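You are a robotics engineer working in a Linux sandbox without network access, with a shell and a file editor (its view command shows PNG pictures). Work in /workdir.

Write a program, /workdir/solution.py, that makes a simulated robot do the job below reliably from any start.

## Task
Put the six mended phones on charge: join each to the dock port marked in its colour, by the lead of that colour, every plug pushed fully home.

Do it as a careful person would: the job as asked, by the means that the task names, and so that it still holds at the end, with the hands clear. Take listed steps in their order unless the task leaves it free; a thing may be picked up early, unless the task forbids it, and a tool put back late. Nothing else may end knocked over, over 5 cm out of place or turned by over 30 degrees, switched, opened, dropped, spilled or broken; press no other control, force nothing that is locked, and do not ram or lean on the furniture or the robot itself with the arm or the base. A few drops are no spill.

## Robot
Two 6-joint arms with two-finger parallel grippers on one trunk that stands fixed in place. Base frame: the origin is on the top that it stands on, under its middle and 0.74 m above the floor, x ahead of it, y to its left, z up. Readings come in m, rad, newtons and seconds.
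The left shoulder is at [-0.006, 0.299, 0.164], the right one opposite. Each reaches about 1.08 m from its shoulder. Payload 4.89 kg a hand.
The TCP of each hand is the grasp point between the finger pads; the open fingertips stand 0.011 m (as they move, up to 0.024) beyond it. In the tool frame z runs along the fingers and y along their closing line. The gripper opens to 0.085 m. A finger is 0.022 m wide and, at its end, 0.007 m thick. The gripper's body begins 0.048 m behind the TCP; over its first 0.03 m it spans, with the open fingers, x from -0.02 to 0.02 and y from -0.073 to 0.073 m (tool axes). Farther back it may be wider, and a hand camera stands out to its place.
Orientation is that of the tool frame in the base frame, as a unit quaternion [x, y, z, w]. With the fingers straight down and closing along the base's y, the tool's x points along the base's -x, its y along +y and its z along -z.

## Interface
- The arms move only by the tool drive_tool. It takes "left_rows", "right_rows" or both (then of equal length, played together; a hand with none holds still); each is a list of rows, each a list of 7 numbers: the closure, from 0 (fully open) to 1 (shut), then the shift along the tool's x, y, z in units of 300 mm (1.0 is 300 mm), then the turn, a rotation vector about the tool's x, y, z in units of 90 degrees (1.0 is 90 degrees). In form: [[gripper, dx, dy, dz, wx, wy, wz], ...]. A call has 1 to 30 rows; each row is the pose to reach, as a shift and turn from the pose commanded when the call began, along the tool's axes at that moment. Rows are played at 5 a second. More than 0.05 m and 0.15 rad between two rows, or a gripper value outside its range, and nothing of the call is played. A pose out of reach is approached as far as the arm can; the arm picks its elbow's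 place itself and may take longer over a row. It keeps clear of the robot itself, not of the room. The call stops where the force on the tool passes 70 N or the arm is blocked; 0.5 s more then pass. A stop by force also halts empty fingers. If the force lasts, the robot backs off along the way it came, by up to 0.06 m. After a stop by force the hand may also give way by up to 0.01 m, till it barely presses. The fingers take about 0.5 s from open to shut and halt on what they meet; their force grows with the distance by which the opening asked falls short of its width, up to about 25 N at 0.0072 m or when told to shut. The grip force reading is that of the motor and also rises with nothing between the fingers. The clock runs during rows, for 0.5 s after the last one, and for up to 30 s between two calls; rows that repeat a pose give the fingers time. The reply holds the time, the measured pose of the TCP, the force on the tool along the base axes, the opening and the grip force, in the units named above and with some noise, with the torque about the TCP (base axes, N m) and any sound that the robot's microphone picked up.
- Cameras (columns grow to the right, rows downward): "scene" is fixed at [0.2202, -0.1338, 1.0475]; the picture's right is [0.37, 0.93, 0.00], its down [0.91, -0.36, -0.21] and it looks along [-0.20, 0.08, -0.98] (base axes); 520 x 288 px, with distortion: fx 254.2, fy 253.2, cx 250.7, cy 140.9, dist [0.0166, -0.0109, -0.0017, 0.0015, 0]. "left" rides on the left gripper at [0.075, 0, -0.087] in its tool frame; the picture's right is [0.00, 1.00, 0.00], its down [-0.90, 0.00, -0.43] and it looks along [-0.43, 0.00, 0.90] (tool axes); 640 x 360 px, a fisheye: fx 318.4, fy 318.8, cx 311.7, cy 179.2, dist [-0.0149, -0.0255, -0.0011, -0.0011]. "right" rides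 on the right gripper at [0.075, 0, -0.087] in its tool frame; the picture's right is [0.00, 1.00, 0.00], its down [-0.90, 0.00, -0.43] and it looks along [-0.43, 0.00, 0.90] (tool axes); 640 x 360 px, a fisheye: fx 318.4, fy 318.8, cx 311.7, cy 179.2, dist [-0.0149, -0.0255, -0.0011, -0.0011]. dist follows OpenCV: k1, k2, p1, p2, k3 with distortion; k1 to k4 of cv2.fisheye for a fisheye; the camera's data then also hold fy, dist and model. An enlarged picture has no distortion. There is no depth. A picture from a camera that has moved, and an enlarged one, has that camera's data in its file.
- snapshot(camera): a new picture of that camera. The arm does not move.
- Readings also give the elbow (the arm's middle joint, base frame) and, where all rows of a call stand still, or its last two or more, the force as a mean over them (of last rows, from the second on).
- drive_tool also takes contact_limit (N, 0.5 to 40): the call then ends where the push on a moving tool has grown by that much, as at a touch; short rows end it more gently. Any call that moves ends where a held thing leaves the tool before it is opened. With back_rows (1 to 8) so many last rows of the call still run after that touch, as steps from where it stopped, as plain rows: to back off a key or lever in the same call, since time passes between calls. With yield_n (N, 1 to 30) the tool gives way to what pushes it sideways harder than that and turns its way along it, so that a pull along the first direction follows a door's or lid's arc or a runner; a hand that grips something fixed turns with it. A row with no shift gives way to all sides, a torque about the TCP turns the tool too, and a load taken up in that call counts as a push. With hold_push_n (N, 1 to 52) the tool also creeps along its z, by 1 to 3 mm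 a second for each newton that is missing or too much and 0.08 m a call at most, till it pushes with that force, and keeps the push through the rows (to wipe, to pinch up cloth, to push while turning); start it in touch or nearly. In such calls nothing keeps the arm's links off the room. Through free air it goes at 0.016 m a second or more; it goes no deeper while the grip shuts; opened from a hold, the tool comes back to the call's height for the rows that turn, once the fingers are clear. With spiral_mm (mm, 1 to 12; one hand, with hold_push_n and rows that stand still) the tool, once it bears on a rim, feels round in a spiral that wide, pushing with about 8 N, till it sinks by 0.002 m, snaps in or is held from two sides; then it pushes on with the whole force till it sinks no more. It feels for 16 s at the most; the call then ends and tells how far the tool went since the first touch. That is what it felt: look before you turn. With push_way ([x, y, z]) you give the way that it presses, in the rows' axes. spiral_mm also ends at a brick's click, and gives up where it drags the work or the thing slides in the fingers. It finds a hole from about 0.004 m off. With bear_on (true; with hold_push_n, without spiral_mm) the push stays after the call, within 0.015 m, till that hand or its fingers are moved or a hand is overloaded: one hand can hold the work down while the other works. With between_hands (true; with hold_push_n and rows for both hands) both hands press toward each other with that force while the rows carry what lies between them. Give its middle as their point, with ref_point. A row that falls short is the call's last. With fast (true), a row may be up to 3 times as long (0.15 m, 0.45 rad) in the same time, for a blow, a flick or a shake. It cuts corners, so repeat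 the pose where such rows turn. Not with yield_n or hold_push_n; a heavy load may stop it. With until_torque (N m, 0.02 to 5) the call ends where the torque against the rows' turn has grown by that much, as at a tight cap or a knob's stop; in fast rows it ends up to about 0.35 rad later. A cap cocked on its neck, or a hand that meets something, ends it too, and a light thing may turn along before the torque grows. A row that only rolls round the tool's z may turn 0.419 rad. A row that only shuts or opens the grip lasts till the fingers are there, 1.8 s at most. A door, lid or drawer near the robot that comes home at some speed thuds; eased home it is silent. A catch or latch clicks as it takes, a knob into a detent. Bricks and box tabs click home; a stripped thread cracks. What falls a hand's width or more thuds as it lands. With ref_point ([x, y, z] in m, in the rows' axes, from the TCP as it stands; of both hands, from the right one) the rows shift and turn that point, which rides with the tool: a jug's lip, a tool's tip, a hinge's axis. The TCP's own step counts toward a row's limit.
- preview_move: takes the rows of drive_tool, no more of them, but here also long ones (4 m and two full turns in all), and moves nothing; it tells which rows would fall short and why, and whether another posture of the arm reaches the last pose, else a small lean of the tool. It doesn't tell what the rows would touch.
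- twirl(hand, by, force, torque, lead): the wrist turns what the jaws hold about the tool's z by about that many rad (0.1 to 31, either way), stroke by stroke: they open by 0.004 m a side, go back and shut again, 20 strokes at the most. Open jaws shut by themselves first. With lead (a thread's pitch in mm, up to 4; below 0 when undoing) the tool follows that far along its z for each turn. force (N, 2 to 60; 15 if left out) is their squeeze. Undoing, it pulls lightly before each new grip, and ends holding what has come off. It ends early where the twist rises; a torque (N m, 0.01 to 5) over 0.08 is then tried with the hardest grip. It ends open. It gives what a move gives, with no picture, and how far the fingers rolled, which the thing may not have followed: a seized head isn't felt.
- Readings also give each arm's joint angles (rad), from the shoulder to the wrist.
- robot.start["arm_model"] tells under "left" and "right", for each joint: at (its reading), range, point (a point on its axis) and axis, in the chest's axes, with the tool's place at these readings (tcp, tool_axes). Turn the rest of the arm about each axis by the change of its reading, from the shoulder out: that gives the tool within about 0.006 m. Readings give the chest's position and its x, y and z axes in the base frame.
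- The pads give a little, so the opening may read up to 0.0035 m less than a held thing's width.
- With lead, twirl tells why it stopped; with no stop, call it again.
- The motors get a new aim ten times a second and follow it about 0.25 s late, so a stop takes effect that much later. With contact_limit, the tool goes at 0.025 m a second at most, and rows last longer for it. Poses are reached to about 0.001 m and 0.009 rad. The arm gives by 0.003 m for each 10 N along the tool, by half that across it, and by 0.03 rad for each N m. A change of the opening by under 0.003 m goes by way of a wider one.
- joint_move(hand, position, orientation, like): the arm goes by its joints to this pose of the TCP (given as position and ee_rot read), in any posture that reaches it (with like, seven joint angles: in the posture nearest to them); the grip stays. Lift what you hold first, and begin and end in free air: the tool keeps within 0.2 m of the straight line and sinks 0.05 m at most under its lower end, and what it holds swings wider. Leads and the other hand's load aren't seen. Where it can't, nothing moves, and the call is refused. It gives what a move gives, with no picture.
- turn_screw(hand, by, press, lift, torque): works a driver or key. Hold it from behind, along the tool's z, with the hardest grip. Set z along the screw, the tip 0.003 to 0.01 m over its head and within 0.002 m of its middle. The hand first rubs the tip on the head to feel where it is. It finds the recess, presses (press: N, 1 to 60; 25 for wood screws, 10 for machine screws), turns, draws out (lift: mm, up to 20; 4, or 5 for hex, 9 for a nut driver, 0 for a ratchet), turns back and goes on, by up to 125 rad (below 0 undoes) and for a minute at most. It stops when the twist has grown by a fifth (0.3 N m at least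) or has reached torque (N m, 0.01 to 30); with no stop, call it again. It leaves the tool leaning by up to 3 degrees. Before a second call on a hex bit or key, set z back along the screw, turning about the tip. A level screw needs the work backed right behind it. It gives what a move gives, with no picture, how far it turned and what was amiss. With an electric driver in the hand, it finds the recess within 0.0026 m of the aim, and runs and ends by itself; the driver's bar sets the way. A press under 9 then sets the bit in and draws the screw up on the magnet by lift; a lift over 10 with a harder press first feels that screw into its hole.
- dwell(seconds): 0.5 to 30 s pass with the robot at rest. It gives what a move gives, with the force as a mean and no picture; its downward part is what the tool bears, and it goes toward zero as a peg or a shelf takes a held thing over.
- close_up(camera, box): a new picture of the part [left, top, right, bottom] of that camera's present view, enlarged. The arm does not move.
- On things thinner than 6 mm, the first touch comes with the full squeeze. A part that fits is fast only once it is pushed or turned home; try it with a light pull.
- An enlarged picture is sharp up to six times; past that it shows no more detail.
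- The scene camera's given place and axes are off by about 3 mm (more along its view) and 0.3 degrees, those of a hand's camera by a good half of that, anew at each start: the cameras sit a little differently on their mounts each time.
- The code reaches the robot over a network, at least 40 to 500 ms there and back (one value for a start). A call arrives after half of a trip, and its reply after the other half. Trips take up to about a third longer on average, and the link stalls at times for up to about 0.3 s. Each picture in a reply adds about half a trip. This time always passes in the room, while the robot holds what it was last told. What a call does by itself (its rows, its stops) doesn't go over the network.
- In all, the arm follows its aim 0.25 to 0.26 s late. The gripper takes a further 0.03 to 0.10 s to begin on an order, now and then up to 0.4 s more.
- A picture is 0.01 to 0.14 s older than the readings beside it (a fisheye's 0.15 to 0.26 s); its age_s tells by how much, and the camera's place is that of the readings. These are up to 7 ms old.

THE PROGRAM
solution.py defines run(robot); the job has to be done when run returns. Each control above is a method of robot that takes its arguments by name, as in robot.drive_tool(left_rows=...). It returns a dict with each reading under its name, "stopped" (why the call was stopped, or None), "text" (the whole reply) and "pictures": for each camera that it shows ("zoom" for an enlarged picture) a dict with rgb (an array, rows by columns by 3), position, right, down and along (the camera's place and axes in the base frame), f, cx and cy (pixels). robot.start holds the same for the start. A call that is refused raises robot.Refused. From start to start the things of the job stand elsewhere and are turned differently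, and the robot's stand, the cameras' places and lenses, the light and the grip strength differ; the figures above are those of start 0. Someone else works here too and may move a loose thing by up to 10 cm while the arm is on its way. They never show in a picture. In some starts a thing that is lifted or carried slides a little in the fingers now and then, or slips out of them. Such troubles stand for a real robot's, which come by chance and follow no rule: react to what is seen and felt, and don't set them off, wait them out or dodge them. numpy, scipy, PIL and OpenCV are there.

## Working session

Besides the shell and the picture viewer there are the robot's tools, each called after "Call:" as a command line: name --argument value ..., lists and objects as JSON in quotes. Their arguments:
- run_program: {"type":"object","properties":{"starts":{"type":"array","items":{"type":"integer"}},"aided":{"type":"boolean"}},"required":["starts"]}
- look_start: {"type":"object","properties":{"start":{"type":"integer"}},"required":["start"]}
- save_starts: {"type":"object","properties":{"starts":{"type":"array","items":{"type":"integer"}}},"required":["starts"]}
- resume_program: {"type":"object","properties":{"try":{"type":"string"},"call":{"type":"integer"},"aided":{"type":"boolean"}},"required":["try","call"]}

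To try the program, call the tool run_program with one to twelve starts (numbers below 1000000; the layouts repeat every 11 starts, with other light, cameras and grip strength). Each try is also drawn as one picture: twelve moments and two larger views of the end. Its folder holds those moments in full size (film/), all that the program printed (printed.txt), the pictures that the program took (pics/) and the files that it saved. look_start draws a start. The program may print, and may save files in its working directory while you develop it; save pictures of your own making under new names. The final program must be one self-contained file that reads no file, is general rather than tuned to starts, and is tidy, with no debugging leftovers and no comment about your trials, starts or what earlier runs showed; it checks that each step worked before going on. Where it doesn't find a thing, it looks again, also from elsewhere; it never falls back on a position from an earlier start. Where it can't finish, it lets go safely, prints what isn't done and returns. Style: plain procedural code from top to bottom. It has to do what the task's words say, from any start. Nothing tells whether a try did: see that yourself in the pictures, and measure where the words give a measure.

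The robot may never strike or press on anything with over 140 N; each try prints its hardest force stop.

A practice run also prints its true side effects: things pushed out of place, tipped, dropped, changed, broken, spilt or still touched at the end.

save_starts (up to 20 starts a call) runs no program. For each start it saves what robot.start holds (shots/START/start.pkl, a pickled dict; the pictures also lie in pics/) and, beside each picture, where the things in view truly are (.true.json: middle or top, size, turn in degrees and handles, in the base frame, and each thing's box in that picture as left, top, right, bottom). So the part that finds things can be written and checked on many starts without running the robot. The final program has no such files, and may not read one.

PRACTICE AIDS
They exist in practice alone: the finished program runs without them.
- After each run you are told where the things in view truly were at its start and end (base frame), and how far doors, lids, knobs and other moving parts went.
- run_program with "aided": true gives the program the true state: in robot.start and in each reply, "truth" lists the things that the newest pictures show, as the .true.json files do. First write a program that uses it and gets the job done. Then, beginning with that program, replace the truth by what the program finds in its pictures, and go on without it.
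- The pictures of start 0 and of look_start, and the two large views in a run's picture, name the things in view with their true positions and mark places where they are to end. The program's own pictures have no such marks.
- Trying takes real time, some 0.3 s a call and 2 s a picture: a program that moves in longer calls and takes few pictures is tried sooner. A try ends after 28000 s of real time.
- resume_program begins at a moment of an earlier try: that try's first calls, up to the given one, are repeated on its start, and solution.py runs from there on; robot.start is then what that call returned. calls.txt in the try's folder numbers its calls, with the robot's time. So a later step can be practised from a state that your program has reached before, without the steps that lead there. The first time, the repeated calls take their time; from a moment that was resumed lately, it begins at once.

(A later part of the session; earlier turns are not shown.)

```bash
cd /workdir && cat src/dock.py src/camera.py; cat fl.py build.sh raw.sh sv.py
```

```text
def spot(depth, side, height):
    """A point in the dock's frame: behind its face, along it to the left, and above the bench."""
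    return JOB["face"] + JOB["inward"] * depth + JOB["across"] * side + UP * height


def in_dock_frame(points):
    return (np.asarray(points) - JOB["face"]) @ turn(JOB["yaw"])


def balance(hand, view):
    """Take the camera's colour cast from the grey bench."""
    bench = grid(np.array([0.1, -0.3, 0]), np.array([0.002, 0, 0]), np.array([0, 0.002, 0]), (40, 300))
    rgb = sample(view["rgb"], project(view, bench)).reshape(-1, 3) + 1.0
    JOB[hand]["cast"] = np.median(rgb / rgb.mean(axis=1, keepdims=True), axis=0)
    view["balanced"] = (view["rgb"] / JOB[hand]["cast"]).astype(np.float32)


def find_face(view):
    """The line of the dock's face, from the near ends of the coloured phones."""
    points = grid(np.array([0.08, -0.42, PHONE_TOP - 0.008]), np.array([0.001, 0, 0]), np.array([0, 0.001, 0]), (350, 840))
    rgb = plan_view([view], points)[0]
    ends = []
    for colour in [colour for colour in COLOURS if colour != "white"]:
        mask = cv2.morphologyEx((colourness(rgb, colour) > 0.5).astype(np.uint8), cv2.MORPH_OPEN, np.ones((15, 25)))
        count, labels, boxes, _ = cv2.connectedComponentsWithStats(mask)
        blobs = [n for n in range(1, count) if 50 < boxes[n, 2] < 115 and boxes[n, 4] > 1500]
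        if blobs:
            blob = labels == min(blobs, key=lambda n: boxes[n, 1])
            near = blob.any(axis=1).argmax()
            column = int(np.nonzero(blob[near:near + 30])[1].mean())
            ends.append(points[int(np.median(blob[:, column - 10:column + 11].argmax(axis=0))), column])
    if len(ends) < 4:
        return False
    ends = np.array(ends)
    slope = np.median([(a[0] - b[0]) / (a[1] - b[1]) for a in ends for b in ends if a[1] > b[1]])
    JOB["yaw"] = -np.arctan(slope)
    JOB["inward"], JOB["across"] = turn(JOB["yaw"]).T[:2]
    JOB["face"] = np.array([np.median(ends[:, 0] - slope * ends[:, 1]), 0, 0])
    return True


def colour_band(view, colour, corner, row_step, rows, width):
    """Where along the dock a patch of that colour and width stands out most, and by how much."""
    strip = sample(view["balanced"], project(view, grid(corner, row_step, JOB["across"] * 0.001, (rows, 760))))
    profile = np.percentile(np.log(strip.min(axis=2) + 20) if colour == "white" else colourness(strip, colour), 65, axis=0)
    beside = ndimage.minimum_filter1d(ndimage.uniform_filter1d(profile, 4), 12)
    beside = np.maximum(np.roll(beside, width // 2 + 7), np.roll(beside, -width // 2 - 7))
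    inside = ndimage.uniform_filter1d(profile, width)
    score = inside - (beside if colour == "white" else np.median(profile))
    return (np.argmax(score) - 380) * 0.001, float(score.max())


def find_ports(view):
    """Roughly where each colour's dock port (by its label) and phone port (by the phone) lie."""
    ports = {}
    for colour in COLOURS:
        label, marked = colour_band(view, colour, spot(0, -0.38, LABEL_HEIGHT - 0.009), UP * 0.001, 15, 36)
        phone, seen = colour_band(view, colour, spot(0.012, -0.38, PHONE_TOP - 0.003), JOB["inward"] * 0.001, 20, 74)
        log("  ports", colour, round(label, 3), round(marked, 2), round(phone, 3), round(seen, 2))  #D
        if min(marked, seen) < 0.15:
            return False
        ports[colour] = {"large": spot(0, label, PORT_HEIGHT["large"]), "small": spot(0, phone, PORT_HEIGHT["small"])}
    for kind in PLUGS:
        if np.diff(sorted(in_dock_frame(port[kind])[1] for port in ports.values())).min() < 0.05:
            return False
    sides = [in_dock_frame(port["small"])[1] for port in ports.values()]
    JOB["ports"], JOB["ends"] = ports, {"left": max(sides) + 0.07, "right": min(sides) - 0.1}
    return True


def survey_dock(hand):
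    """Balance the hand's camera and, the first time, find the dock and its ports."""
    for x, y, z, pitch in ((0.18, 0, 0.22, -0.14), (0.17, -0.04, 0.2, -0.2), (0.19, 0.04, 0.25, -0.1), (0.16, 0, 0.3, 0)):
        if travel(hand, pose([x, y, z], 0, pitch), opening=0.085):
            view = take(hand)
            balance(hand, view)
            if "ports" in JOB or find_face(view) and find_ports(view):
                return view
    return None


def sight_port(hand, port, kind, count, span):
    """Up to that many pictures of a port from different sides, each with the corners of its outline."""
    sightings = []
    for yaw, pitch, roll, back, height in ((0, -0.26, -0.42, 0.005, 0.1), (0, -0.26, 0.42, 0.005, 0.1), (0, -0.26, 0, 0.02, 0.17),
                                           (0.5, 0, 0, 0.025, 0.088), (-0.5, 0, 0, 0.025, 0.088)):
        angles = (JOB["yaw"] + yaw, pitch, roll)
        if len(sightings) < count and travel(hand, pose(port + turn(*angles) @ [-back, 0, height], *angles), opening=0.05, detour=not sightings):
            view = take(hand, port, 50 if span < 0.015 else 80)
            match, corners = rim_corners(view, port, kind, span)
            log("  rim", round(match, 2))  #D
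            if match > 0.65:
                sightings.append((view, corners))
    return sightings


def calibrate(hand):
    """Find how the camera really sits on the hand, from views of one dock port from several sides."""
    ports = sorted((port["large"] for port in JOB["ports"].values()), key=lambda port: abs(port[1] + 0.03 * SIDE[hand]))
    for port in ports[:3]:
        sightings = sight_port(hand, port, "large", 5, 0.012)
        if len(sightings) < 4:
            continue

        def misfit(x):
            errors = [(project(mounted(view, x[:6]), rim_model(x[6:], "large")) - corners).ravel() for view, corners in sightings]
            return np.r_[np.concatenate(errors) / 0.7, x[:3] / 0.003, x[3:6] / 0.004]

        fit = least_squares(misfit, np.r_[np.zeros(6), port], x_scale=0.001, loss="soft_l1", f_scale=2)
        log("  mount", hand, fit.x * 1000, np.std(fit.fun[:-6]) * 0.7)  #D
        if np.std(fit.fun[:-6]) < 4:
            JOB[hand]["mount"] = fit.x[:6]
            JOB["face"] = spot(in_dock_frame(fit.x[6:])[0], 0, 0)
            return True
    return False


def locate_port(hand, colour, kind):
    """Measure a port from two sides, and check the colour of its label or phone."""
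    guess = JOB["ports"][colour][kind]
    for count, span in ((2, 0.008), (3, 0.02)):
        sightings = sight_port(hand, guess, kind, count, span)
        if len(sightings) < 2:
            continue

        def misfit(x):
            errors = [(project(view, x[:3] + (rim_model(x[:3], kind) - x[:3]) * (1 + x[3])) - corners).ravel() for view, corners in sightings]
            return np.r_[np.concatenate(errors) / 0.7, x[3] / 0.01]

        fit = least_squares(misfit, np.r_[guess, 0], x_scale=0.001, loss="soft_l1", f_scale=2)
        port, view = fit.x[:3], sightings[0][0]
        mark = port + (UP * (LABEL_HEIGHT - PORT_HEIGHT["large"]) if kind == "large" else JOB["inward"] * 0.01 + UP * 0.005)
        patch = grid(mark - JOB["across"] * 0.012 - UP * 0.002, UP * 0.001, JOB["across"] * 0.001, (5, 25))
        patch = sample(view["balanced"], project(view, patch))
        tints = {name: np.percentile(colourness(patch, name), 65) for name in COLOURS if name != "white"}
        tints["white"] = 0.15
        log("  port", colour, kind, fit.x * 1000, round(float(np.std(fit.fun)) * 0.7, 2), max(tints, key=tints.get), np.round(list(tints.values()), 2))  #D
        if np.std(fit.fun) < 5 and abs(port[2] - PORT_HEIGHT[kind]) < 0.006 and max(tints, key=tints.get) == colour:
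            JOB["ports"][colour][kind] = port
            return True
    return False


def mounted(view, mount):
    """The view with its camera put right by a shift and a turn in the tool frame."""
    spin = view["tool"] @ Rotation.from_rotvec(mount[3:]).as_matrix() @ view["tool"].T
    axes = np.array([view["right"], view["down"], view["along"]]) @ spin.T
    return dict(view, eye=np.array(view["position"]) + view["tool"] @ mount[:3], axes=axes)


def project(view, points):
    local = (np.asarray(points, float) - view["eye"]) @ view["axes"].T
    flat, depth = local[..., :2], local[..., 2:]
    if view.get("model") == "fisheye":
        radius = np.linalg.norm(flat, axis=-1, keepdims=True) + 1e-12
        angle = np.minimum(np.arctan2(radius, depth), 1.3)
        flat = flat / radius * angle * np.polyval([*view["dist"][::-1], 1], angle ** 2)
    else:
        flat = flat / np.maximum(depth, 1e-3)
    return flat * [view["f"], view.get("fy", view["f"])] + [view["cx"], view["cy"]]


def sample(image, pixels):
    pixels = pixels.astype(np.float32)
    return cv2.remap(image, pixels[..., 0], pixels[..., 1], cv2.INTER_LINEAR, borderMode=cv2.BORDER_REPLICATE)


def grid(corner, row_step, column_step, shape):
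    rows, columns = np.indices(shape)
    return corner + rows[..., None] * row_step + columns[..., None] * column_step


def ramp(value, low, high):
    return np.clip((value - low) / (high - low), 0, 1)


def take(hand, point=None, half=50):
    """A picture from the hand: the whole view, or the part round a point enlarged."""
    arm = JOB[hand]
    place, axes = measured(hand)
    if point is None:
        picture = JOB["robot"].snapshot(camera=hand)["pictures"][hand]
    else:
        middle = project(arm["lens"], axes.T @ (point - place))
        middle = np.clip(middle, half, np.array(arm["lens"]["rgb"].shape[1::-1]) - half).round().astype(int)
        box = [*(middle - half).tolist(), *(middle + half).tolist()]
        reply = JOB["robot"].close_up(camera=hand, box=box)
        picture = reply["pictures"]["zoom"]
        if reply.get("truth"): JOB["truth"] = reply["truth"]  #D
    view = mounted(dict(picture, tool=axes, tcp=place), arm["mount"])
    view["balanced"] = (view["rgb"] / arm["cast"]).astype(np.float32)
    JOB["count"] = JOB.get("count", 0) + 1; log("    view", JOB["count"]); pickle.dump(dict({k: v for k, v in view.items() if k not in ("balanced", "rgb")}, png=cv2.imencode(".jpg", view["rgb"][..., ::-1], [1, 97])[1], cast=arm["cast"], truth=JOB.get("truth"), hand=hand), open("v%03d.pkl" % JOB["count"], "wb"))  #D
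    return view


def colourness(rgb, colour):
    """About 1 on things of that colour and 0 elsewhere; for white, a log brightness."""
    light = rgb.mean(axis=-1) + 4
    a, b = rgb[..., 0] - (rgb[..., 1] + rgb[..., 2]) / 2, (rgb[..., 1] - rgb[..., 2]) * 0.866
    if colour == "white":
        return ((np.log(light) - 3 * np.maximum(np.hypot(a, b) / light - 0.12, 0)) / 0.3).astype(np.float32)
    hue, saturation = np.radians(COLOURS[colour][0]), COLOURS[colour][1]
    value = a * np.cos(hue) + b * np.sin(hue) - np.abs(b * np.cos(hue) - a * np.sin(hue))
    return np.clip(value / light / saturation, 0, 1).astype(np.float32)


def colour_masks(rgb, step):
    """Where each colour lies in a plan view with pixels of that size."""
    rgb = cv2.GaussianBlur(rgb, (0, 0), 0.0005 / step)
    masks = {colour: colourness(rgb, colour) > 0.4 for colour in COLOURS if colour != "white"}
    light = rgb.mean(axis=-1)
    bare = ~ndimage.binary_dilation(np.any(list(masks.values()), axis=0), iterations=int(0.003 / step))
    bare &= light > 0.6 * np.median(light)
    bench = cv2.medianBlur(np.where(bare, light, np.median(light)).clip(0, 255).astype(np.uint8), int(0.022 / step) * 2 + 1)
    masks["white"] = colourness(rgb, "white") > np.log(1.17 * bench + 4) / 0.3
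    return masks


def rim_corners(view, guess, kind, span):
    """Find a port near the guess: how well it matches, and the corners of its outline in the picture.

    A dock port shows as a bright rim on the dark face, a phone's port as a dark slot in a lighter rim."""
    step, across = 0.0001, JOB["across"]
    size = np.array(PLUGS[kind]["rim"]) / step
    shape = (2 * span / step + size[::-1] + 20).astype(int)
    corner = guess - (UP * shape[0] + across * shape[1]) * step / 2
    face = sample(view["balanced"], project(view, grid(corner, UP * step, across * step, shape)))
    grey = ndimage.gaussian_filter(face.min(axis=2) if kind == "large" else face.mean(axis=2), 0.7)
    band = RIM_BAND / step
    flanks = {-band / 2: 1, band / 2: -1} if kind == "large" else {0: 1}
    best = (-1.0,)
    for scale in np.arange(0.9, 1.11, 0.025):
        half = size * scale / 2
        reach = (half + (band / 2 + 5 if kind == "large" else band)).astype(int)
        columns, rows = (np.abs(np.arange(-r, r + 1)) for r in reach)
        shape = sum(-rise * np.outer(ramp(half[1] + at - rows, -0.5, 0.5), ramp(half[0] + at - columns, -0.5, 0.5))
                    for at, rise in flanks.items())
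        _, match, _, spot = cv2.minMaxLoc(cv2.matchTemplate(grey, shape.astype(np.float32), cv2.TM_CCOEFF_NORMED))
        if match > best[0]:
            best = (match, spot + reach, half)
    match, middle, half = best
    edges = np.zeros((2, 2))
    for axis in (0, 1):
        run = middle[1 - axis] + np.linspace(-1, 1, 31) * (half[1 - axis] - band - 1)
        for end, sign in enumerate((-1, 1)):
            for at, rise in flanks.items():
                line = middle[axis] + sign * (half[axis] + at + np.arange(-3, 3.01, 0.1))
                spots = np.broadcast_arrays(line[:, None], run[None])
                profile = ndimage.map_coordinates(grey, spots if axis else spots[::-1], order=3).mean(axis=1)
                edges[axis, end] += line[np.argmax(rise * np.gradient(profile))] / len(flanks)
    return match, project(view, [corner + (across * column + UP * row) * step for column in edges[0] for row in edges[1]])


def rim_model(middle, kind):
    width, height = PLUGS[kind]["rim"]
    return np.array([middle + JOB["across"] * a * width / 2 + UP * b * height / 2 for a in (-1, 1) for b in (-1, 1)])


def plug_parts(kind):
    """Points on a plug's body, strain relief and metal tip; the origin is the middle of the body's front."""
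    body, tip = np.array(PLUGS[kind]["body"]), np.array(PLUGS[kind]["tip"])
    signs = np.array([[a, b, c] for a in (-1, 1) for b in (-1, 1) for c in (-1, 1)])
    ball = np.array([[a, b, c] for a in (0, 0.4, 1) for b in (0, 0.4, 1) for c in (0, 0.4, 1) if max(a, b, c) == 1])
    ball = ball / np.linalg.norm(ball, axis=1, keepdims=True) * 0.0013
    circle = np.array([[0, np.cos(a), np.sin(a)] for a in np.arange(16) * np.pi / 8])
    return ((signs[:, None] * (body / 2 - 0.0013 + ball)).reshape(-1, 3) - [body[0] / 2, 0, 0],
            np.r_[circle * 0.00265 - [body[0], 0, 0], circle * 0.0021 - [body[0] + 0.008, 0, 0]],
            signs * (tip - [0.0008, 0, 0]) / 2 + [tip[0] / 2 - 0.0004, 0, 0])


def outline(view, parts, place, axes):
    """A plug's outline from this view: its points in the plug's frame, their outward directions in the
    picture (pixels a metre) and the part that each belongs to."""
    scale = view["f"] / ((place - view["eye"]) @ view["axes"][2])
    hulls, rings = [], []
    for cloud in parts:
        pixels = project(view, place + cloud @ axes.T).astype(np.float32)
        order = cv2.convexHull(pixels, returnPoints=False).ravel()
        hulls.append(pixels[order])
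        ring = np.c_[cloud, pixels][np.r_[order, order[0]]]
        arc = np.r_[0, np.cumsum(np.linalg.norm(np.diff(ring[:, 3:], axis=0), axis=1))]
        at = np.arange(0, arc[-1], 0.001 * scale)
        ring = np.array([np.interp(at, arc, column) for column in ring.T]).T
        along = np.roll(ring[:, 3:], -1, axis=0) - np.roll(ring[:, 3:], 1, axis=0)
        rings.append(np.c_[ring, along[:, ::-1] * [1, -1] / np.linalg.norm(along, axis=1, keepdims=True) * scale])
    rows = []
    for part, ring in enumerate(rings):
        cover = hulls[1 if part == 0 else 0]
        seen = np.array([cv2.pointPolygonTest(cover, spot, True) < -0.0006 * scale for spot in ring[:, 3:5].tolist()])
        if part == 1:
            seen &= ring[:, 0] > parts[1][:, 0].min() + 0.0004
        rows.append(np.c_[ring[seen], np.full(seen.sum(), part)])
    rows = np.concatenate(rows)
    return rows[:, :3], rows[:, 5:7], rows[:, 7]


def edge_maps(view, colour, place, blur):
    scale = view["f"] / ((place - view["eye"]) @ view["axes"][2])
    maps = colourness(view["balanced"], colour), np.log(view["balanced"].mean(axis=-1) + 8) / 0.3
    return [cv2.GaussianBlur(image, (0, 0), max(blur * scale, 0.7)) for image in maps]


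def outline_fit(view, maps, colour, shape, places, axes, reach):
    """For each pose of a plug, from 0 to 1, how well its outline lies on the edges in the picture."""
    points, outward, part = shape
    pixels = project(view, places[:, None] + points @ np.swapaxes(axes, -1, -2))
    tint, light = (sample(image, pixels - outward * reach) - sample(image, pixels + outward * reach) for image in maps)
    if colour == "white":
        tint = np.where((points[:, 0] > -0.001) & (part == 0), np.abs(tint), tint)
    return np.average(np.tanh(1.5 * np.where(part == 2, np.abs(light), tint)), axis=1, weights=np.where(part == 2, 0.3, 1))


def climb(fit, start, steps):
    """Search round the start for the best fit, in ever finer steps."""
    offsets = np.stack(np.meshgrid(*[np.arange(-2, 3) * step for step in steps]), axis=-1).reshape(-1, len(steps))
    for fineness in (1, 0.6, 0.35, 0.2, 0.1):
        trials = start + offsets * fineness
        scores = fit(trials)
        start = trials[np.argmax(scores)]
    return start, float(scores.max())


def fit_lying(view, colour, kind, middle, roll, floor, maps):
    """The best pose of a plug that lies flat or on its side with its body near this middle."""
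    parts = plug_parts(kind)
    length, width, height = PLUGS[kind]["body"]
    middle = np.array([*middle[:2], floor + (width if roll else height) / 2])
    shifts = np.array([[along + length / 2, side, 0] for along in np.arange(-4, 5) * 0.0016 for side in (-0.0013, 0, 0.0013)])
    rough = []
    for yaw in np.arange(24) * np.pi / 12:
        axes, places = turn(yaw, 0, roll), middle + shifts @ turn(yaw).T
        scores = outline_fit(view, maps[0], colour, outline(view, parts, places[13], axes), places, axes, 0.0016)
        rough.append((scores.max(), yaw, places[np.argmax(scores)] - axes[:, 0] * length / 2))
    first = max(rough)
    fits = []

    def poses(trials):
        axes = Rotation.from_euler("ZX", np.c_[trials[:, 2], np.full(len(trials), roll)]).as_matrix()
        return middle + trials * [1, 1, 0] + axes[:, :, 0] * length / 2, axes

    for _, yaw, middle in (first, max(other for other in rough if np.cos(other[1] - first[1]) < 0)):
        found = np.array([0, 0, yaw])
        for images, reach, steps in ((maps[0], 0.0012, (0.0007, 0.0007, 0.05)), (maps[1], 0.0007, (0.0003, 0.0003, 0.02))):
            shape = outline(view, parts, *(column[0] for column in poses(found[None])))
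            found, score = climb(lambda trials: outline_fit(view, images, colour, shape, *poses(trials), reach), found, steps)
        fits.append({"kind": kind, "place": poses(found[None])[0][0], "yaw": wrap(found[2]), "roll": roll, "score": score})
    return max(fits, key=lambda fit: fit["score"])


def plan_view(views, points):
    """The pictures laid on these points, each point taken from the view that has it nearest its middle."""
    pixels = [project(view, points) for view in views]
    off = np.array([np.abs(spots / view["rgb"].shape[1::-1] - 0.5).max(axis=-1) for view, spots in zip(views, pixels)])
    source = off.argmin(axis=0)
    rgb = np.choose(source[..., None], [sample(view["balanced"], spots) for view, spots in zip(views, pixels)])
    return rgb, np.where(off.min(axis=0) < 0.5, source, -1)


def find_plugs(views, source, points, mask, colour):
    """The plugs of one colour among the thick places of its mask in a plan view, by kind."""
    step = np.linalg.norm(points[1, 0] - points[0, 0])
    floor = points[0, 0, 2] - PLAN_HEIGHT
    mask = mask & (source >= 0)
    thick = ndimage.gaussian_filter(ndimage.distance_transform_edt(mask) * step, 0.002 / step)
    fits, maps = {kind: [None] for kind in PLUGS}, {}
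    for _ in range(6 if colour == "white" else 4):
        cell = np.unravel_index(np.argmax(thick), thick.shape)
        if thick[cell] < 0.002:
            break
        thick[np.linalg.norm(points - points[cell], axis=-1) < 0.016] = 0
        view = views[source[cell]]
        if source[cell] not in maps:
            maps[source[cell]] = [edge_maps(view, colour, points[cell], blur) for blur in (0.0006, 0.0003)]
        for roll in (0.0, np.pi / 2):
            for kind in PLUGS:
                fit = fit_lying(view, colour, kind, points[cell], roll, floor, maps[source[cell]])
                spine = fit["place"] - np.linspace(0.003, 0.019, 9)[:, None] * turn(fit["yaw"])[:, 0]
                cells = (spine - points[0, 0]) @ np.c_[points[1, 0] - points[0, 0], points[0, 1] - points[0, 0]] / step ** 2
                fit["score"] *= ndimage.map_coordinates(mask * 1.0, cells.T, order=1).mean() * (0.9 if roll else 1)
                fits[kind].append(fit)
            if max(fits[kind][-1]["score"] for kind in PLUGS) > 0.72:
                break
    log("      ", colour, {k: [(np.round(f["place"][:2], 3).tolist(), round(float(f["score"]), 2), round(f["roll"])) for f in v if f and f["score"] > 0.35] for k, v in fits.items()})  #D
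    pairs = [(large, small) for large in fits["large"] for small in fits["small"]
             if not (large and small and np.linalg.norm(body_middle(large) - body_middle(small)) < 0.011)]
    pair = max(pairs, key=lambda pair: sum(fit["score"] if fit else 0.5 for fit in pair))
    return {fit["kind"]: fit for fit in pair if fit}


def body_middle(plug):
    return plug["place"] - turn(plug["yaw"])[:, 0] * PLUGS[plug["kind"]]["body"][0] / 2


def fit_seated(view, colour, kind, port, axes):
    """How far a plug stands out of this port, and how well it matches the picture there."""
    parts = plug_parts(kind)
    levels = [(edge_maps(view, colour, port, blur), reach, step) for blur, reach, step in ((0.0005, 0.001, 0.0007), (0.0002, 0.0005, 0.0003))]
    fits = []
    for out in (0, 0.004, 0.008):
        found = np.array([-out, 0])
        for maps, reach, step in levels:
            shape = outline(view, parts, port + axes[:, :2] @ found, axes)
            shape = [column[shape[0][:, 0] < -0.005] for column in shape]
            found, score = climb(lambda trials: outline_fit(view, maps, colour, shape, port + trials @ axes.T[:2], axes, reach), found, (step, step))
        fits.append((score, -found[0]))
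    return max(fits)[::-1]
import sys,glob,re
# one line per step
for d in sorted(glob.glob('/workdir/runs/'+sys.argv[1]+'*')):
    allsteps=len(sys.argv)>2; out=[]; cur=None; v=0; seq=[]; T=0
    for l in open(d+'/log.txt'):
        l=re.sub(r'np.float64\(([-0-9.]{1,5})[0-9e-]*\)',r'\1',l.rstrip())
        if l.startswith('    view'): v=int(l.split()[1])
        elif l.startswith('STEP'):
            m=re.findall(r"'(\w+)'",l); cur=['v%d'%v, ' '.join(m) ]; T=l.split()[-1]
            if 'None' in l: cur=None
        elif l.startswith('  look'):
            m=re.match(r'  look \w+ \w+ \[\s*(\S+)\s+(\S+)\s+\S+\s*\] (\S+) (\S+) (\S+) \((\S+),.*?\) (.*)',l); cur.append('v%d (%.0f,%.0f,%.0f°%s s%s c%s)'%(v,float(m[1]),float(m[2]),float(m[3]),' SIDE' if float(m[4]) else '',m[5],m[6]))
        elif l.startswith(('  short','  no reach','  note')): (cur or out).append(l.strip() if cur else '  v%d'%v+l)
        elif l.startswith('  grip'): m=re.search(r', (\d+)\)\]',l); cur.append('v%d tilt %s'%(v,m and m[1]))
        elif l.startswith(('  touch','  pushed')): cur.append(re.sub(r'\s+',' ',l).replace('[ ','[').replace('pushed','p').replace('False','-').replace('True','snap').strip())
        elif 'heard' in l and 'snap' not in l: (cur or out).append('v%d '%v+l[l.index("['"):][:70])
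        elif 'stopped' in l and 'changed by' not in l and 'sank' not in l and cur: cur.append(l[l.index('stopped'):][:90])
        elif l.startswith(('DONE','FAILED')):
            m=re.findall(r"'(\w+)'",l); seq.append(m[0][0].upper()+m[1][0]+m[2][0]+('' if m[3]=='port' else '>')+('!' if l[0]=='F' else ''))
            odd=l[0]=='F' or any('heard' in c or 'stopped' in c or 'p 25' in c or 'note' in c for c in cur) or any(c.startswith('short') and float(c.split()[1])>2.5 for c in cur)
            if odd or allsteps: out.append('  '+l[0]+' '+' | '.join(cur))
            cur=None
    print(d.split('/')[-1],' '.join(seq),'t',T,'|',open(d+'/printed.txt').read().strip()[-150:] if glob.glob(d+'/printed.txt') else '')
    if out: print('\n'.join(out))
#!/bin/bash
cd /workdir; cat src/{head,const,motion,camera,dock,skills,plan}.py > solution.py
if [ "$1" = final ]; then grep -v '#D$' solution.py > s.tmp; mv s.tmp solution.py; fi
python -m py_compile solution.py && (python -m pyflakes solution.py 2>/dev/null; wc -l solution.py)
#!/bin/bash
# raw log from view $2 for $3 lines
awk -v V=$2 -v N=$3 '/^    view/{if($2==V) on=1} on&&n++<N' /workdir/runs/$1/log.txt | grep -v "preview every\|^      " | sed 's/  */ /g; s/np.float64(\([0-9.]\{1,6\}\)[0-9]*)/\1/g; s/ real [0-9.]*//; s/stopped in row//; s/the force on the tool changed by as much.*/TOUCH/; s/; the command.*\[/ [/' | cut -c1-${4:-170}
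from dev import *
import sys
# usage: sv.py run cols size n n n...
run,cols,size=sys.argv[1],int(sys.argv[2]),int(sys.argv[3]); L=[]
for n in sys.argv[4:]:
    r=run
    if ':' in n: r,n=n.split(':')
    v=ldv(r,int(n)); im=cv2.resize(np.ascontiguousarray(v['rgb'][::-1,::-1]),(size*v['rgb'].shape[1]//v['rgb'].shape[0],size),interpolation=cv2.INTER_AREA)
    cv2.putText(im,n,(4,16),0,0.55,(255,255,0),2); L.append(im)
mont('a',L,cols,None,False)
```

```bash
cd /workdir && ls runs | tail -15; python fl.py 023 | head -150
```

```text
019_start9
020_start3
021_start3
022_start3
023_start11
023_start12
023_start13
023_start14
023_start15
023_start16
023_start17
023_start18
023_start19
023_start20
023_start21
023_start11 Lwl> Rbl> Ryl Rrl Rgl Lpl Lwl Rbl Rgs Rws Rys Lps Lbs Rrs t 994.5 | All six phones are on charge.
023_start12 Lwl> Lpl Rbl> Ryl Rrl Rgl Lwl Rbl Rws Rys Rgs Lps Lbs Rrs t 1068.5 | All six phones are on charge.
023_start13 Lpl> Rbl> Rrl> Ryl Rrl Lgl Lwl Lpl Rbl Rws Rgs! Rgl! Lgl! Lgl! Rgl! Rgl! Lgl! Lgl! Rgl! t 1111.0 | Not pushed home: red small plug, yellow small plug, green small plug, blue small plug, purple small plug
  F v76 | right green small port | v79 (192,66,4° s0.87 c0.0) | short 0.8 | v80 tilt 90 | touch [1.8 0.7 -0. ] | p 8 - [6.1 -2. 7.9]
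  v84  note: lay anew green small None
  F v84 | right green large port
  F v97 | left green large port
  F v110 | left green large port
  F v123 | right green large port
  F v136 | right green large port
  F v149 | left green large port
  F v162 | left green large port
  F v175 | right green large port
023_start14 Lwl> Rbl> Ryl Rrl Lgl Lpl Lwl Rbl Rws! Rgs Rys Lws Lps Lbs Rrs t 1002.5 | All six phones are on charge.
  F v65 | right white small port | v68 (167,-122,-70° s0.98 c0.0) | short 0.8 | stopped in row 10 (right hand): the held thing left the tool; the commanded pose is now th
023_start15 Lwl> Rbl> Ryl Rrl Lgl Lpl! Lwl! Rbl Rwl Rwl! Rwl! Lpl Lwl! Lwl! Rwl! Rwl! t 978.0 | Not pushed home: red small plug, yellow small plug, green small plug, blue small plug, purple small plug, white small plug
  F v44 | left purple large port | v47 (173,-71,66° s0.82 c0.0) | short -0.1 | v48 tilt None | touch [1.7 -0.1 -0.7] | stopped in row 3 (left hand): the held thing left the tool; the commanded pose is now the  | p 8 - [6. 5.6 0.3]
  F v51 | left white large port | v54 (346,374,4° s0.95 c0.0) | short 0.4 | v55 tilt 86 | touch [1.8 0. 0.4] | p 8 - [8.8 -0.9 1.5]
  D v65 | right white large port | v68 (152,-74,0° s0.99 c0.187) | short 3.2 | v69 tilt 84 | touch [1. -0.2 0.4] | p 8 - [9.3 0.9 0.4] | p 17 snap [11.1 0.9 0.6]
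  v73  note: lay anew white small ([184.0, -104.0, 4.0], -54, 0.0)
  F v73 | right white large port
  F v86 | right white large port
  F v106 | left white large port
  F v119 | left white large port
  F v132 | right white large port
  F v145 | right white large port
023_start16 Lwl> Lpl Rbl> Ryl Rrl Rgl Lwl Rbl Rws Rys Rgs Lps Lbs Rrs t 933.5 | All six phones are on charge.
  D v58 | right blue large port | v61 (346,-417,5° s0.85 c0.0) | short 0.5 | v62 tilt 86 | touch [0.4 -0.6 0.1] | p 8 - [8.2 0.6 1.3] | p 17 - [9. 0.7 1. ] | p 25 snap [9.1 0.7 0.9]
023_start17 Lwl> Lpl Rbl> Ryl Rrl Lgl Lwl Rbl Rws Rys Rgs Lps Lbs Rrs t 928.4 | All six phones are on charge.
023_start18 Lpl> Rbl> Ryl Rrl Rgl Lwl! Lwl! Lws Lpl Rwl Rbl Rys Rws Rgs Lps Lbs Rrs t 1056.6 | All six phones are on charge.
  F v44 | left white large port | no reach 9
  F v49 | left white large port | no reach 9
023_start19 Lpl> Rbl> Ryl Rrl Rgl Lwl Lpl Rbl Rgs Rws Rys Lps Lbs Rrs t 1008.8 | All six phones are on charge.
  D v37 | right green large port | v40 (82,-105,-64° s0.88 c0.0) | short -0.2 | v41 tilt 107 | touch [0.3 -0.1 -1. ] | p 8 - [2.7 -0.6 -3.2] | p 17 - [4.9 -1. -2.7] | p 25 snap [7.9 -1.3 -2.3]
023_start20 Lpl> Rbl> Ryl Rrl Lgl Lwl Lpl Rbl Rgs Rws Rys Lps Lbs Rrs t 1051.8 | All six phones are on charge.
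023_start21 Lwl> Rbl> Ryl Rrl Lgl! Lpl Lwl Rbl Rgl Rgs Rws Rys Lps Lbs Rrs t 1128.6 | All six phones are on charge.
  F v37 | left green large port | v40 (113,-188,2° s0.87 c0.045) | short -0.0 | v41 tilt 87 | touch [0.1 -0.1 0.7] | p 8 - [8.2 0.1 1.5]
```

```bash
cd /workdir && python fl.py 023 all | grep " small port" | sed 's/.*| \(left\|right\) //; s/ port.*short/ short/' | cut -c1-200
```

```text
green small short 0.2 | v69 tilt 90 | touch [0.6 0.6 -0.9] | p 8 - [5.6 -2.9 0.7] | p 17 snap [7.7 -2.7 -0. ]
white small short 0.5 | v76 tilt 90 | touch [0. -0.2 -0.8] | p 8 snap [5. -1.7 -0.3]
yellow small short -0.7 | v83 tilt 90 | touch [-2.3 0.3 0.2] | p 8 snap [4.9 -2. 5.9]
purple small short 0.2 | v90 tilt None | touch [1.4 -0.8 0.2] | p 8 snap [6.4 2. 0.6]
blue small short 0.1 | v97 tilt 84 | touch [-0.2 -0. 0.8] | p 8 snap [6.5 -0.5 1.4]
red small short 0.3 | v104 tilt 90 | touch [3.1 -0.2 -1.2] | p 8 snap [6.3 -3.9 3.7]
white small short -0.0 | v69 tilt 90 | touch [-1.1 0.3 -0.5] | p 8 snap [4.3 -0.7 -0.2]
yellow small short 0.3 | v76 tilt 91 | touch [-0.6 -0.2 -0.4] | p 8 snap [3.8 0.2 -1. ]
green small short 0.5 | v83 tilt 90 | touch [2.1 0.8 -0.5] | p 8 snap [6. 0.5 -0.4]
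purple small short -0.0 | v90 tilt None | touch [-1. 0. 0.1] | p 8 snap [6.3 0.2 7.1]
blue small short -0.1 | v97 tilt 90 | touch [-1.7 -0.5 0.6] | p 8 snap [5.4 -0.1 1.3]
red small short -0.0 | v104 tilt 90 | touch [2.8 0.2 -0.4] | p 8 snap [7.2 -1. -0.9]
white small short 0.1 | v73 tilt 90 | touch [1. -0.6 -1. ] | p 8 snap [4.8 -1.3 -0.7]
green small short 0.8 | v80 tilt 90 | touch [1.8 0.7 -0. ] | p 8 - [6.1 -2. 7.9]
white small short 0.8 | stopped in row 10 (right hand): the held thing left the tool; the commanded pose is now th
green small short 0.1 | v75 tilt 90 | touch [-0.5 0.1 -0.3] | p 8 snap [6.5 -1.5 3.5]
yellow small short 0.3 | v82 tilt 91 | touch [-1.8 -0.3 -1.2] | p 8 snap [2.3 -0.1 -2.8]
white small short -0.4 | v89 tilt 91 | touch [0.1 0.3 0.3] | p 8 snap [7.2 0.7 -0.1]
purple small short -0.1 | v96 tilt None | touch [-2. 0.2 -0.1] | p 8 snap [5. 2. 0.5]
blue small short -0.0 | v103 tilt 89 | touch [-1.8 -0.7 0.1] | p 8 snap [5.1 -0.6 5.6]
red small short 0.1 | v110 tilt 88 | touch [1.1 0.3 -0.1] | p 8 snap [5.2 -1.7 4. ]
white small short 0.4 | v69 tilt 91 | touch [-2.2 -0.1 -1.2] | p 8 snap [2.6 -0.6 -0.8]
yellow small short 0.1 | v76 tilt 90 | touch [1.9 -0.1 -0.7] | p 8 snap [6.2 -0.3 -0.8]
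green small short -0.2 | v83 tilt 90 | touch [1.2 -0.3 -0.5] | p 8 snap [5.5 0. -0.1]
purple small short 0.8 | v90 tilt None | touch [2.7 0.7 -0.2] | p 8 snap [7.2 -0.4 -0.3]
blue small short 0.5 | v97 tilt 88 | touch [-0.6 0.2 0.2] | p 8 - [4.8 -0.9 1.1] | p 17 snap [8.3 -0.3 0.9]
red small short -0.0 | v104 tilt 85 | touch [1.5 -0.4 -0.5] | p 8 snap [5.5 -0.9 -0.3]
white small short -0.8 | v69 tilt 93 | touch [-0.8 0.3 -0.5] | p 8 snap [3.5 -0.1 3.1]
yellow small short 0.5 | v76 tilt 90 | touch [2.6 0.4 -1.1] | p 8 snap [7. -0.3 -1.5]
green small short 0.1 | v83 tilt 90 | touch [1. -0.8 -0.7] | p 8 snap [6. 0.7 -1.4]
purple small short 0.1 | v90 tilt None | touch [1.9 0.2 0.6] | p 8 snap [6.3 -1.4 0.7]
blue small short -0.2 | v97 tilt 90 | touch [-0.6 0.3 0.3] | p 8 snap [6.8 -0.8 0.9]
red small short 0.1 | v104 tilt 86 | touch [1.9 0.1 0.4] | p 8 snap [7. -0.6 0.4]
white small short -0.1
yellow small short -0.3 | v83 tilt 90 | touch [1.8 0.3 -0.3] | p 8 snap [6.6 -1.7 -0.8]
white small short 0.4 | v90 tilt 80 | touch [1.3 -0.6 0.6] | p 8 snap [7.6 0.8 0.2]
green small short 0.0 | v97 tilt 93 | touch [1. 1.3 -0.1] | p 8 snap [5.7 0.7 -1.4]
purple small short 0.3 | v104 tilt None | touch [-1.2 -1. 0.1] | p 8 snap [5.8 0. 0.5]
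blue small short 0.1 | v111 tilt 90 | touch [-0.8 0.4 0.2] | p 8 snap [6.3 1.8 1.5]
red small short 0.1 | v118 tilt 88 | touch [1.2 -0.8 -1. ] | p 8 snap [5.6 -1. -0.5]
green small short -0.1 | v69 tilt 90 | touch [2.2 -0.3 -1.1] | p 8 snap [5.3 -2.4 -0.4]
white small short 0.4 | v76 tilt 91 | touch [1.7 0.5 0.3] | p 8 snap [6.5 0.2 -2. ]
yellow small short 1.0 | v83 tilt 91 | touch [-2.1 -0.2 0.5] | p 8 snap [3.6 -2.7 -2.4]
purple small short 0.6 | v90 tilt None | touch [-3.1 -0.3 -0.5] | p 8 snap [4.4 -0. 0.1]
blue small short 0.4 | v97 tilt 90 | touch [-1.1 0.1 -0.1] | p 8 snap [5.5 0.1 0.3]
red small short -0.0 | v104 tilt 90 | touch [1.9 0.1 -0.3] | p 8 snap [6.2 -1.3 -0. ]
green small short 0.0 | v69 tilt 90 | touch [1.5 -0.3 -0.6] | p 8 snap [6. -2.4 1.6]
white small short 0.2 | v76 tilt 90 | touch [1.9 -0.6 -0.2] | p 8 snap [6.9 -0.4 1.7]
yellow small short 0.1 | v83 tilt 90 | touch [-1.6 -0.5 -0.7] | p 8 snap [2.2 -1.1 -1. ]
purple small short -0.0 | v90 tilt None | touch [1.1 -0.3 -0.2] | p 8 snap [5.7 0.7 -0. ]
blue small short -0.1 | v97 tilt 90 | touch [-1.6 -0.1 0.5] | p 8 snap [5. -0.6 1.1]
red small short -0.0 | v104 tilt 86 | touch [2. 0.5 -0.2] | p 8 snap [6.4 -1.1 -0.3]
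green small short 0.3 | v76 tilt 90 | touch [2.8 -0.1 -0.9] | p 8 snap [7. -0.2 -0.5]
white small short -0.7 | v83 tilt 90 | touch [-5.5 -0.8 0.3] | p 8 snap [1.4 0.5 -1.6]
yellow small short -0.1 | v90 tilt 90 | touch [-0.8 0.5 -0.4] | p 8 snap [3.8 -0.1 -0.2]
purple small short -0.2 | v97 tilt None | touch [-2.5 -0.3 -0.4] | p 8 snap [4.7 2. 5.1]
blue small short 0.5 | v104 tilt 90 | touch [1.4 -0.1 -0.1] | p 8 snap [6.3 1. -0.2]
red small short -0.1 | v111 tilt 87 | touch [1.7 -0.1 0.4] | p 8 snap [6.1 -1.1 0.7]
```

```bash
cd /workdir && python fl.py 023 all | grep " large port.*touch" | sed 's/.*| \(left\|right\) //; s/ port.*short/ short/' | cut -c1-200; ./raw.sh 023_start13 80 14 330
```

```text
yellow large short 0.6 | v27 tilt 90 | touch [0.6 -0.2 -0. ] | p 8 snap [7.5 -2.8 1. ]
red large short 0.2 | v34 tilt 90 | touch [-0.2 0.4 0.1] | p 8 - [5.7 -0.9 -0.1] | p 17 snap [10.3 -0.8 0. ]
green large short 0.2 | v41 tilt 90 | touch [0.6 -0.2 -0.6] | p 8 - [4.9 -0.5 -0.3] | p 17 snap [9.5 -0.7 -0.3]
purple large short -0.1 | v48 tilt None | touch [2.1 -0.2 0.3] | p 8 snap [8. 0.9 0.6]
white large short 0.8 | v55 tilt 86 | touch [0. -0.1 0.8] | p 8 - [8.1 0.9 1.2] | p 17 snap [9.9 0.4 1.5]
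blue large short 1.5 | v62 tilt 86 | touch [2.2 -0.4 -1. ] | p 8 snap [9.7 -1.7 -0.7]
purple large short -0.0 | v17 tilt None | touch [2.7 0.1 -0.1] | p 8 snap [8.4 -0. 0.5]
yellow large short -0.3 | v34 tilt 91 | touch [2.9 0.3 -0.7] | p 8 snap [8.6 -0.2 0.2]
red large short 0.0 | v41 tilt 97 | touch [1.4 -0.7 -0.2] | p 8 - [5.5 0.6 0. ] | p 17 snap [10. 0.7 0.6]
green large short 0.7 | v48 tilt 90 | touch [1.8 0.2 -0.5] | p 8 - [6.9 0.3 -0.1] | p 17 snap [11.6 0.2 0.2]
white large short 0.7 | v55 tilt 88 | touch [0.7 -0. 0.3] | p 8 snap [8.9 -0.7 0.8]
blue large short -0.2 | v62 tilt 86 | touch [-0.3 -0.9 0.5] | p 8 - [7. 1.2 2.1] | p 17 snap [9.2 1.3 1.8]
yellow large short 0.3 | v31 tilt 93 | touch [2. 0.3 -1.1] | p 8 - [6.2 -0.6 0.1] | p 17 snap [10.8 -0.7 0.7]
red large short 0.7 | v38 tilt 85 | touch [0.5 -0.2 -0.3] | p 8 - [5.4 -0.3 3.3] | p 17 snap [9.6 -0.6 3. ]
green large short -0.2 | v45 tilt 90 | touch [0.6 -0.3 0.4] | p 8 - [7.5 0.5 1.6] | p 17 snap [9.6 0.1 1.6]
white large short -0.2 | v52 tilt 97 | touch [2.7 0.5 0.5] | p 8 snap [8.5 0.5 2. ]
purple large short 1.5 | v59 tilt None | touch [-0.4 -0.6 0.6] | p 8 - [5.1 0.3 1.2] | p 17 snap [9.2 0.7 1.1]
blue large short -0.3 | v66 tilt 86 | touch [-0.4 -0.7 0.5] | p 8 snap [7.8 -0.4 0.4]
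yellow large short 0.3 | v27 tilt 90 | touch [3.5 0.2 -0.3] | p 8 snap [9. 0.1 0.4]
red large short -0.2 | v34 tilt 90 | touch [2.7 -0.3 0.1] | p 8 snap [8.6 0.4 -0.7]
green large short -0.3 | v41 tilt 90 | touch [0.8 -0.4 0.2] | p 8 - [8.2 0. 1.1] | p 17 snap [10.6 0.2 1.5]
purple large short -0.3 | v48 tilt None | touch [2.3 0.4 0.6] | p 8 snap [8.2 0.8 1.3]
white large short -0.3 | v55 tilt 88 | touch [-0.2 0.3 0.6] | p 8 snap [8.7 -0.4 0.9]
blue large short 0.4 | v62 tilt 90 | touch [3.2 -0.1 -0.7] | p 8 snap [8.9 0.9 -0.2]
yellow large short 0.2 | v27 tilt 89 | touch [-0. -0.4 0.1] | p 8 - [5.2 -0.4 1.1] | p 17 snap [9.7 -0.5 1.2]
red large short 0.5 | v34 tilt 90 | touch [-0.2 -0.4 -0. ] | p 8 snap [8.2 -0.4 1.2]
green large short 0.4 | v41 tilt 90 | touch [-1. 0. 1.] | p 8 - [5.4 -0.3 1.6] | p 17 snap [9.2 0.1 2. ]
purple large short -0.1 | v48 tilt None | touch [1.7 -0.1 -0.7] | stopped in row 3 (left hand): the held thing left the tool; the commanded pose is now the  | p 8 - [6. 5.6 0.3]
white large short 0.4 | v55 tilt 86 | touch [1.8 0. 0.4] | p 8 - [8.8 -0.9 1.5]
blue large short -0.1 | v62 tilt 87 | touch [0.3 0.4 0.1] | p 8 snap [9.7 0.4 1.7]
white large short 3.2 | v69 tilt 84 | touch [1. -0.2 0.4] | p 8 - [9.3 0.9 0.4] | p 17 snap [11.1 0.9 0.6]
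purple large short 0.9 | v103 tilt None | touch [2.1 -0.1 -0.3] | p 8 snap [8.5 -0.8 -0.3]
purple large short 0.1 | v17 tilt None | touch [-0.3 -0.5 0.2] | p 8 - [8.5 0.4 0.8] | p 17 snap [10.5 0.1 0.8]
yellow large short -0.4 | v34 tilt 90 | touch [2.7 0.2 -0.2] | p 8 snap [9.3 0.7 -0.1]
red large short -0.1 | v41 tilt 90 | touch [0. -0.3 -0.1] | p 8 - [5.5 1.1 -0.2] | p 17 snap [9.7 0.9 0. ]
green large short -0.0 | v48 tilt 90 | touch [3.2 0. -0.9] | p 8 snap [8.3 -0.6 -1. ]
white large short 0.6 | v55 tilt 86 | touch [-0.5 -0.2 0.2] | p 8 - [5. 0.5 0.5] | p 17 snap [9.5 0.5 0.8]
blue large short 0.5 | v62 tilt 86 | touch [0.4 -0.6 0.1] | p 8 - [8.2 0.6 1.3] | p 17 - [9. 0.7 1. ] | p 25 snap [9.1 0.7 0.9]
purple large short 1.2 | v17 tilt None | touch [-0.6 0.4 0.1] | p 8 snap [8. -0.3 1.1]
yellow large short 0.8 | v34 tilt 90 | touch [3.6 -0.2 -0.1] | p 8 snap [8.4 -1.1 -0.2]
red large short -0.2 | v41 tilt 90 | touch [0.4 0.2 0.4] | p 8 snap [8.6 -1.6 1. ]
green large short -0.4 | v48 tilt 90 | touch [-0.2 0.1 0.5] | p 8 - [4.9 -0.2 0.8] | p 17 snap [9.5 -0.3 1. ]
white large short 0.5 | v55 tilt 91 | touch [0.4 -0. -0.2] | p 8 snap [8.5 -0.5 0.4]
blue large short 0.5 | v62 tilt 85 | touch [-0. 0. 0.1] | p 8 snap [9.3 0. -0.7]
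yellow large short 0.1 | v27 tilt 90 | touch [2.6 0.4 -0.2] | p 8 snap [8.3 0.2 0.3]
red large short -0.2 | v34 tilt 95 | touch [1.1 -0.5 -1.1] | p 8 - [5.6 0.6 -0.9] | p 17 snap [10.1 0.9 -0.7]
green large short 0.7 | v41 tilt 90 | touch [3. 0.9 -0.2] | p 8 snap [8. 0.7 1. ]
purple large short 0.6 | v62 tilt None | touch [0.8 -0.5 0.7] | p 8 - [6.2 -1.8 1.4] | p 17 snap [9.4 -1.2 1.8]
white large short 0.7 | v69 tilt 90 | touch [1.3 -0.3 -0. ] | p 8 snap [8.7 -0.1 0.3]
blue large short 0.0 | v76 tilt 86 | touch [0.8 0.4 -0. ] | p 8 snap [8.8 -0.4 0.5]
yellow large short 0.6 | v27 tilt 90 | touch [3.1 -0.4 -1.2] | p 8 snap [8.6 -1. -1.6]
red large short -0.2 | v34 tilt 90 | touch [3. -0.6 -0.4] | p 8 snap [9.1 -1.2 0.6]
green large short -0.2 | v41 tilt 107 | touch [0.3 -0.1 -1. ] | p 8 - [2.7 -0.6 -3.2] | p 17 - [4.9 -1. -2.7] | p 25 snap [7.9 -1.3 -2.3]
white large short 0.4 | v48 tilt 99 | touch [-1.9 0.5 -1.3] | p 8 - [3. 0.6 -1.2] | p 17 snap [7.3 0.6 -0.3]
purple large short 1.1 | v55 tilt None | touch [0.2 0.3 0.3] | p 8 - [5.4 0.1 0.8] | p 17 snap [10.1 0.4 0.6]
blue large short 0.7 | v62 tilt 92 | touch [3. -0.3 -0.6] | p 8 snap [8.5 -0.7 0.5]
yellow large short 0.6 | v27 tilt 95 | touch [1.9 0.8 -1.2] | p 8 - [6.3 0.7 -0.9] | p 17 snap [10.5 0.7 -0.8]
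red large short 0.3 | v34 tilt 90 | touch [3.1 -0.1 -1. ] | p 8 snap [7.9 0.4 -0.8]
green large short 0.2 | v41 tilt 90 | touch [3.2 0.5 -0.4] | p 8 - [4.7 0.1 0.2] | p 17 snap [9.6 0.4 0.3]
white large short 0.6 | v48 tilt 90 | touch [0.1 -0.3 0.3] | p 8 - [5.1 0.1 1.1] | p 17 snap [10. 0.6 1.3]
purple large short 1.0 | v55 tilt None | touch [0.1 -0.3 -0.8] | p 8 - [4.9 0.9 -0.5] | p 17 snap [9.7 0.4 -0.2]
blue large short 0.4 | v62 tilt 93 | touch [0.6 -0.2 -0.9] | p 8 snap [9.7 0. -0.5]
yellow large short -0.0 | v27 tilt 93 | touch [-0.4 -0.1 -0.6] | p 8 snap [8.7 -0.3 -0.9]
red large short -0.3 | v34 tilt 90 | touch [-0.1 0.3 0.1] | p 8 - [5.2 0.2 0.1] | p 17 snap [9.7 0.2 0.4]
green large short -0.0 | v41 tilt 87 | touch [0.1 -0.1 0.7] | p 8 - [8.2 0.1 1.5]
purple large short 0.0 | v48 tilt None | touch [0.1 -0.6 0.5] | p 8 - [7.5 0.9 1.4] | p 17 snap [9.9 0.6 1.6]
white large short 0.8 | v55 tilt 88 | touch [0.3 -0. 0.2] | p 8 snap [8.1 0.3 0.7]
blue large short 0.2 | v62 tilt 87 | touch [2.6 -0. 0.3] | p 8 snap [9.1 0.6 0.9]
green large short 0.4 | v69 tilt 87 | touch [0.8 0.2 0.1] | p 8 - [5.8 0.1 0.6] | p 17 snap [10.1 0.1 0.8]
 view 80
 grip [([0.193, 0.061, 0.071], -90.0, 90)] [27.2 0.4 -0.8]
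 r [0.2046 0.0606 0.0916] [0. 0. 0.] err [-4.7 0.7 -0. ] F [-0.5, -0.2, -1.6] w 0.0117 t 732.2  11 (right hand): TOUCH
 touch [ 1.8 0.7 -0. ]
 r [0.1999 0.0606 0.0916] [0. 0. 0.] err [ 4.3 -2. 7.9] F [-10.1, 1.7, -1.3] w 0.0117 t 749.4 ['the right tool went since the first touch: [0.0036, -0.0024, 0.0074]']
 pushed 8 False [ 6.1 -2. 7.9]
 r [0.1842 0.0585 0.0995] [ 0. 1. -3.] err [ 3.9 0.9 -0.5] F [4.9, 5.2, -1.8] w 0.0117 t 751.8 
FAILED ('right', 'green', 'small', 'port')
 r [0.1479 0.0585 0.0995] [0. 0. 0.] err [ 3.2 -0.7 0.6] F [3.8, 3.3, -0.6] w 0.0117 t 753.5 
 r [0.1479 0.0585 0.0569] [0. 0. 0.] err [ 1.6 -0.6 35.3] F [0.5, 3.2, -0.5] w 0.0117 t 755.0  5 (right hand): TOUCH
 r [0.1479 0.0585 0.0922] [0. 0. 0.] err [ 1.5 -1.8 -0.1] F [-0.3, 0.2, -0.3] w 0.0220 t 756.2 
 r [0.1494 0.0567 0.128 ] [ 0. -0. -0.] err [ 1. 1.3 -0.7] F [-0.3, 0.6, 0.1] w 0.0220 t 758.0 
 r [0.2 0.1955 0.3 ] [ 0. 15. 0.] err [-2.9 -0.1 -0.1] F [-0.3, 0.1, -0.7] w 0.0847 t 760.4 
```

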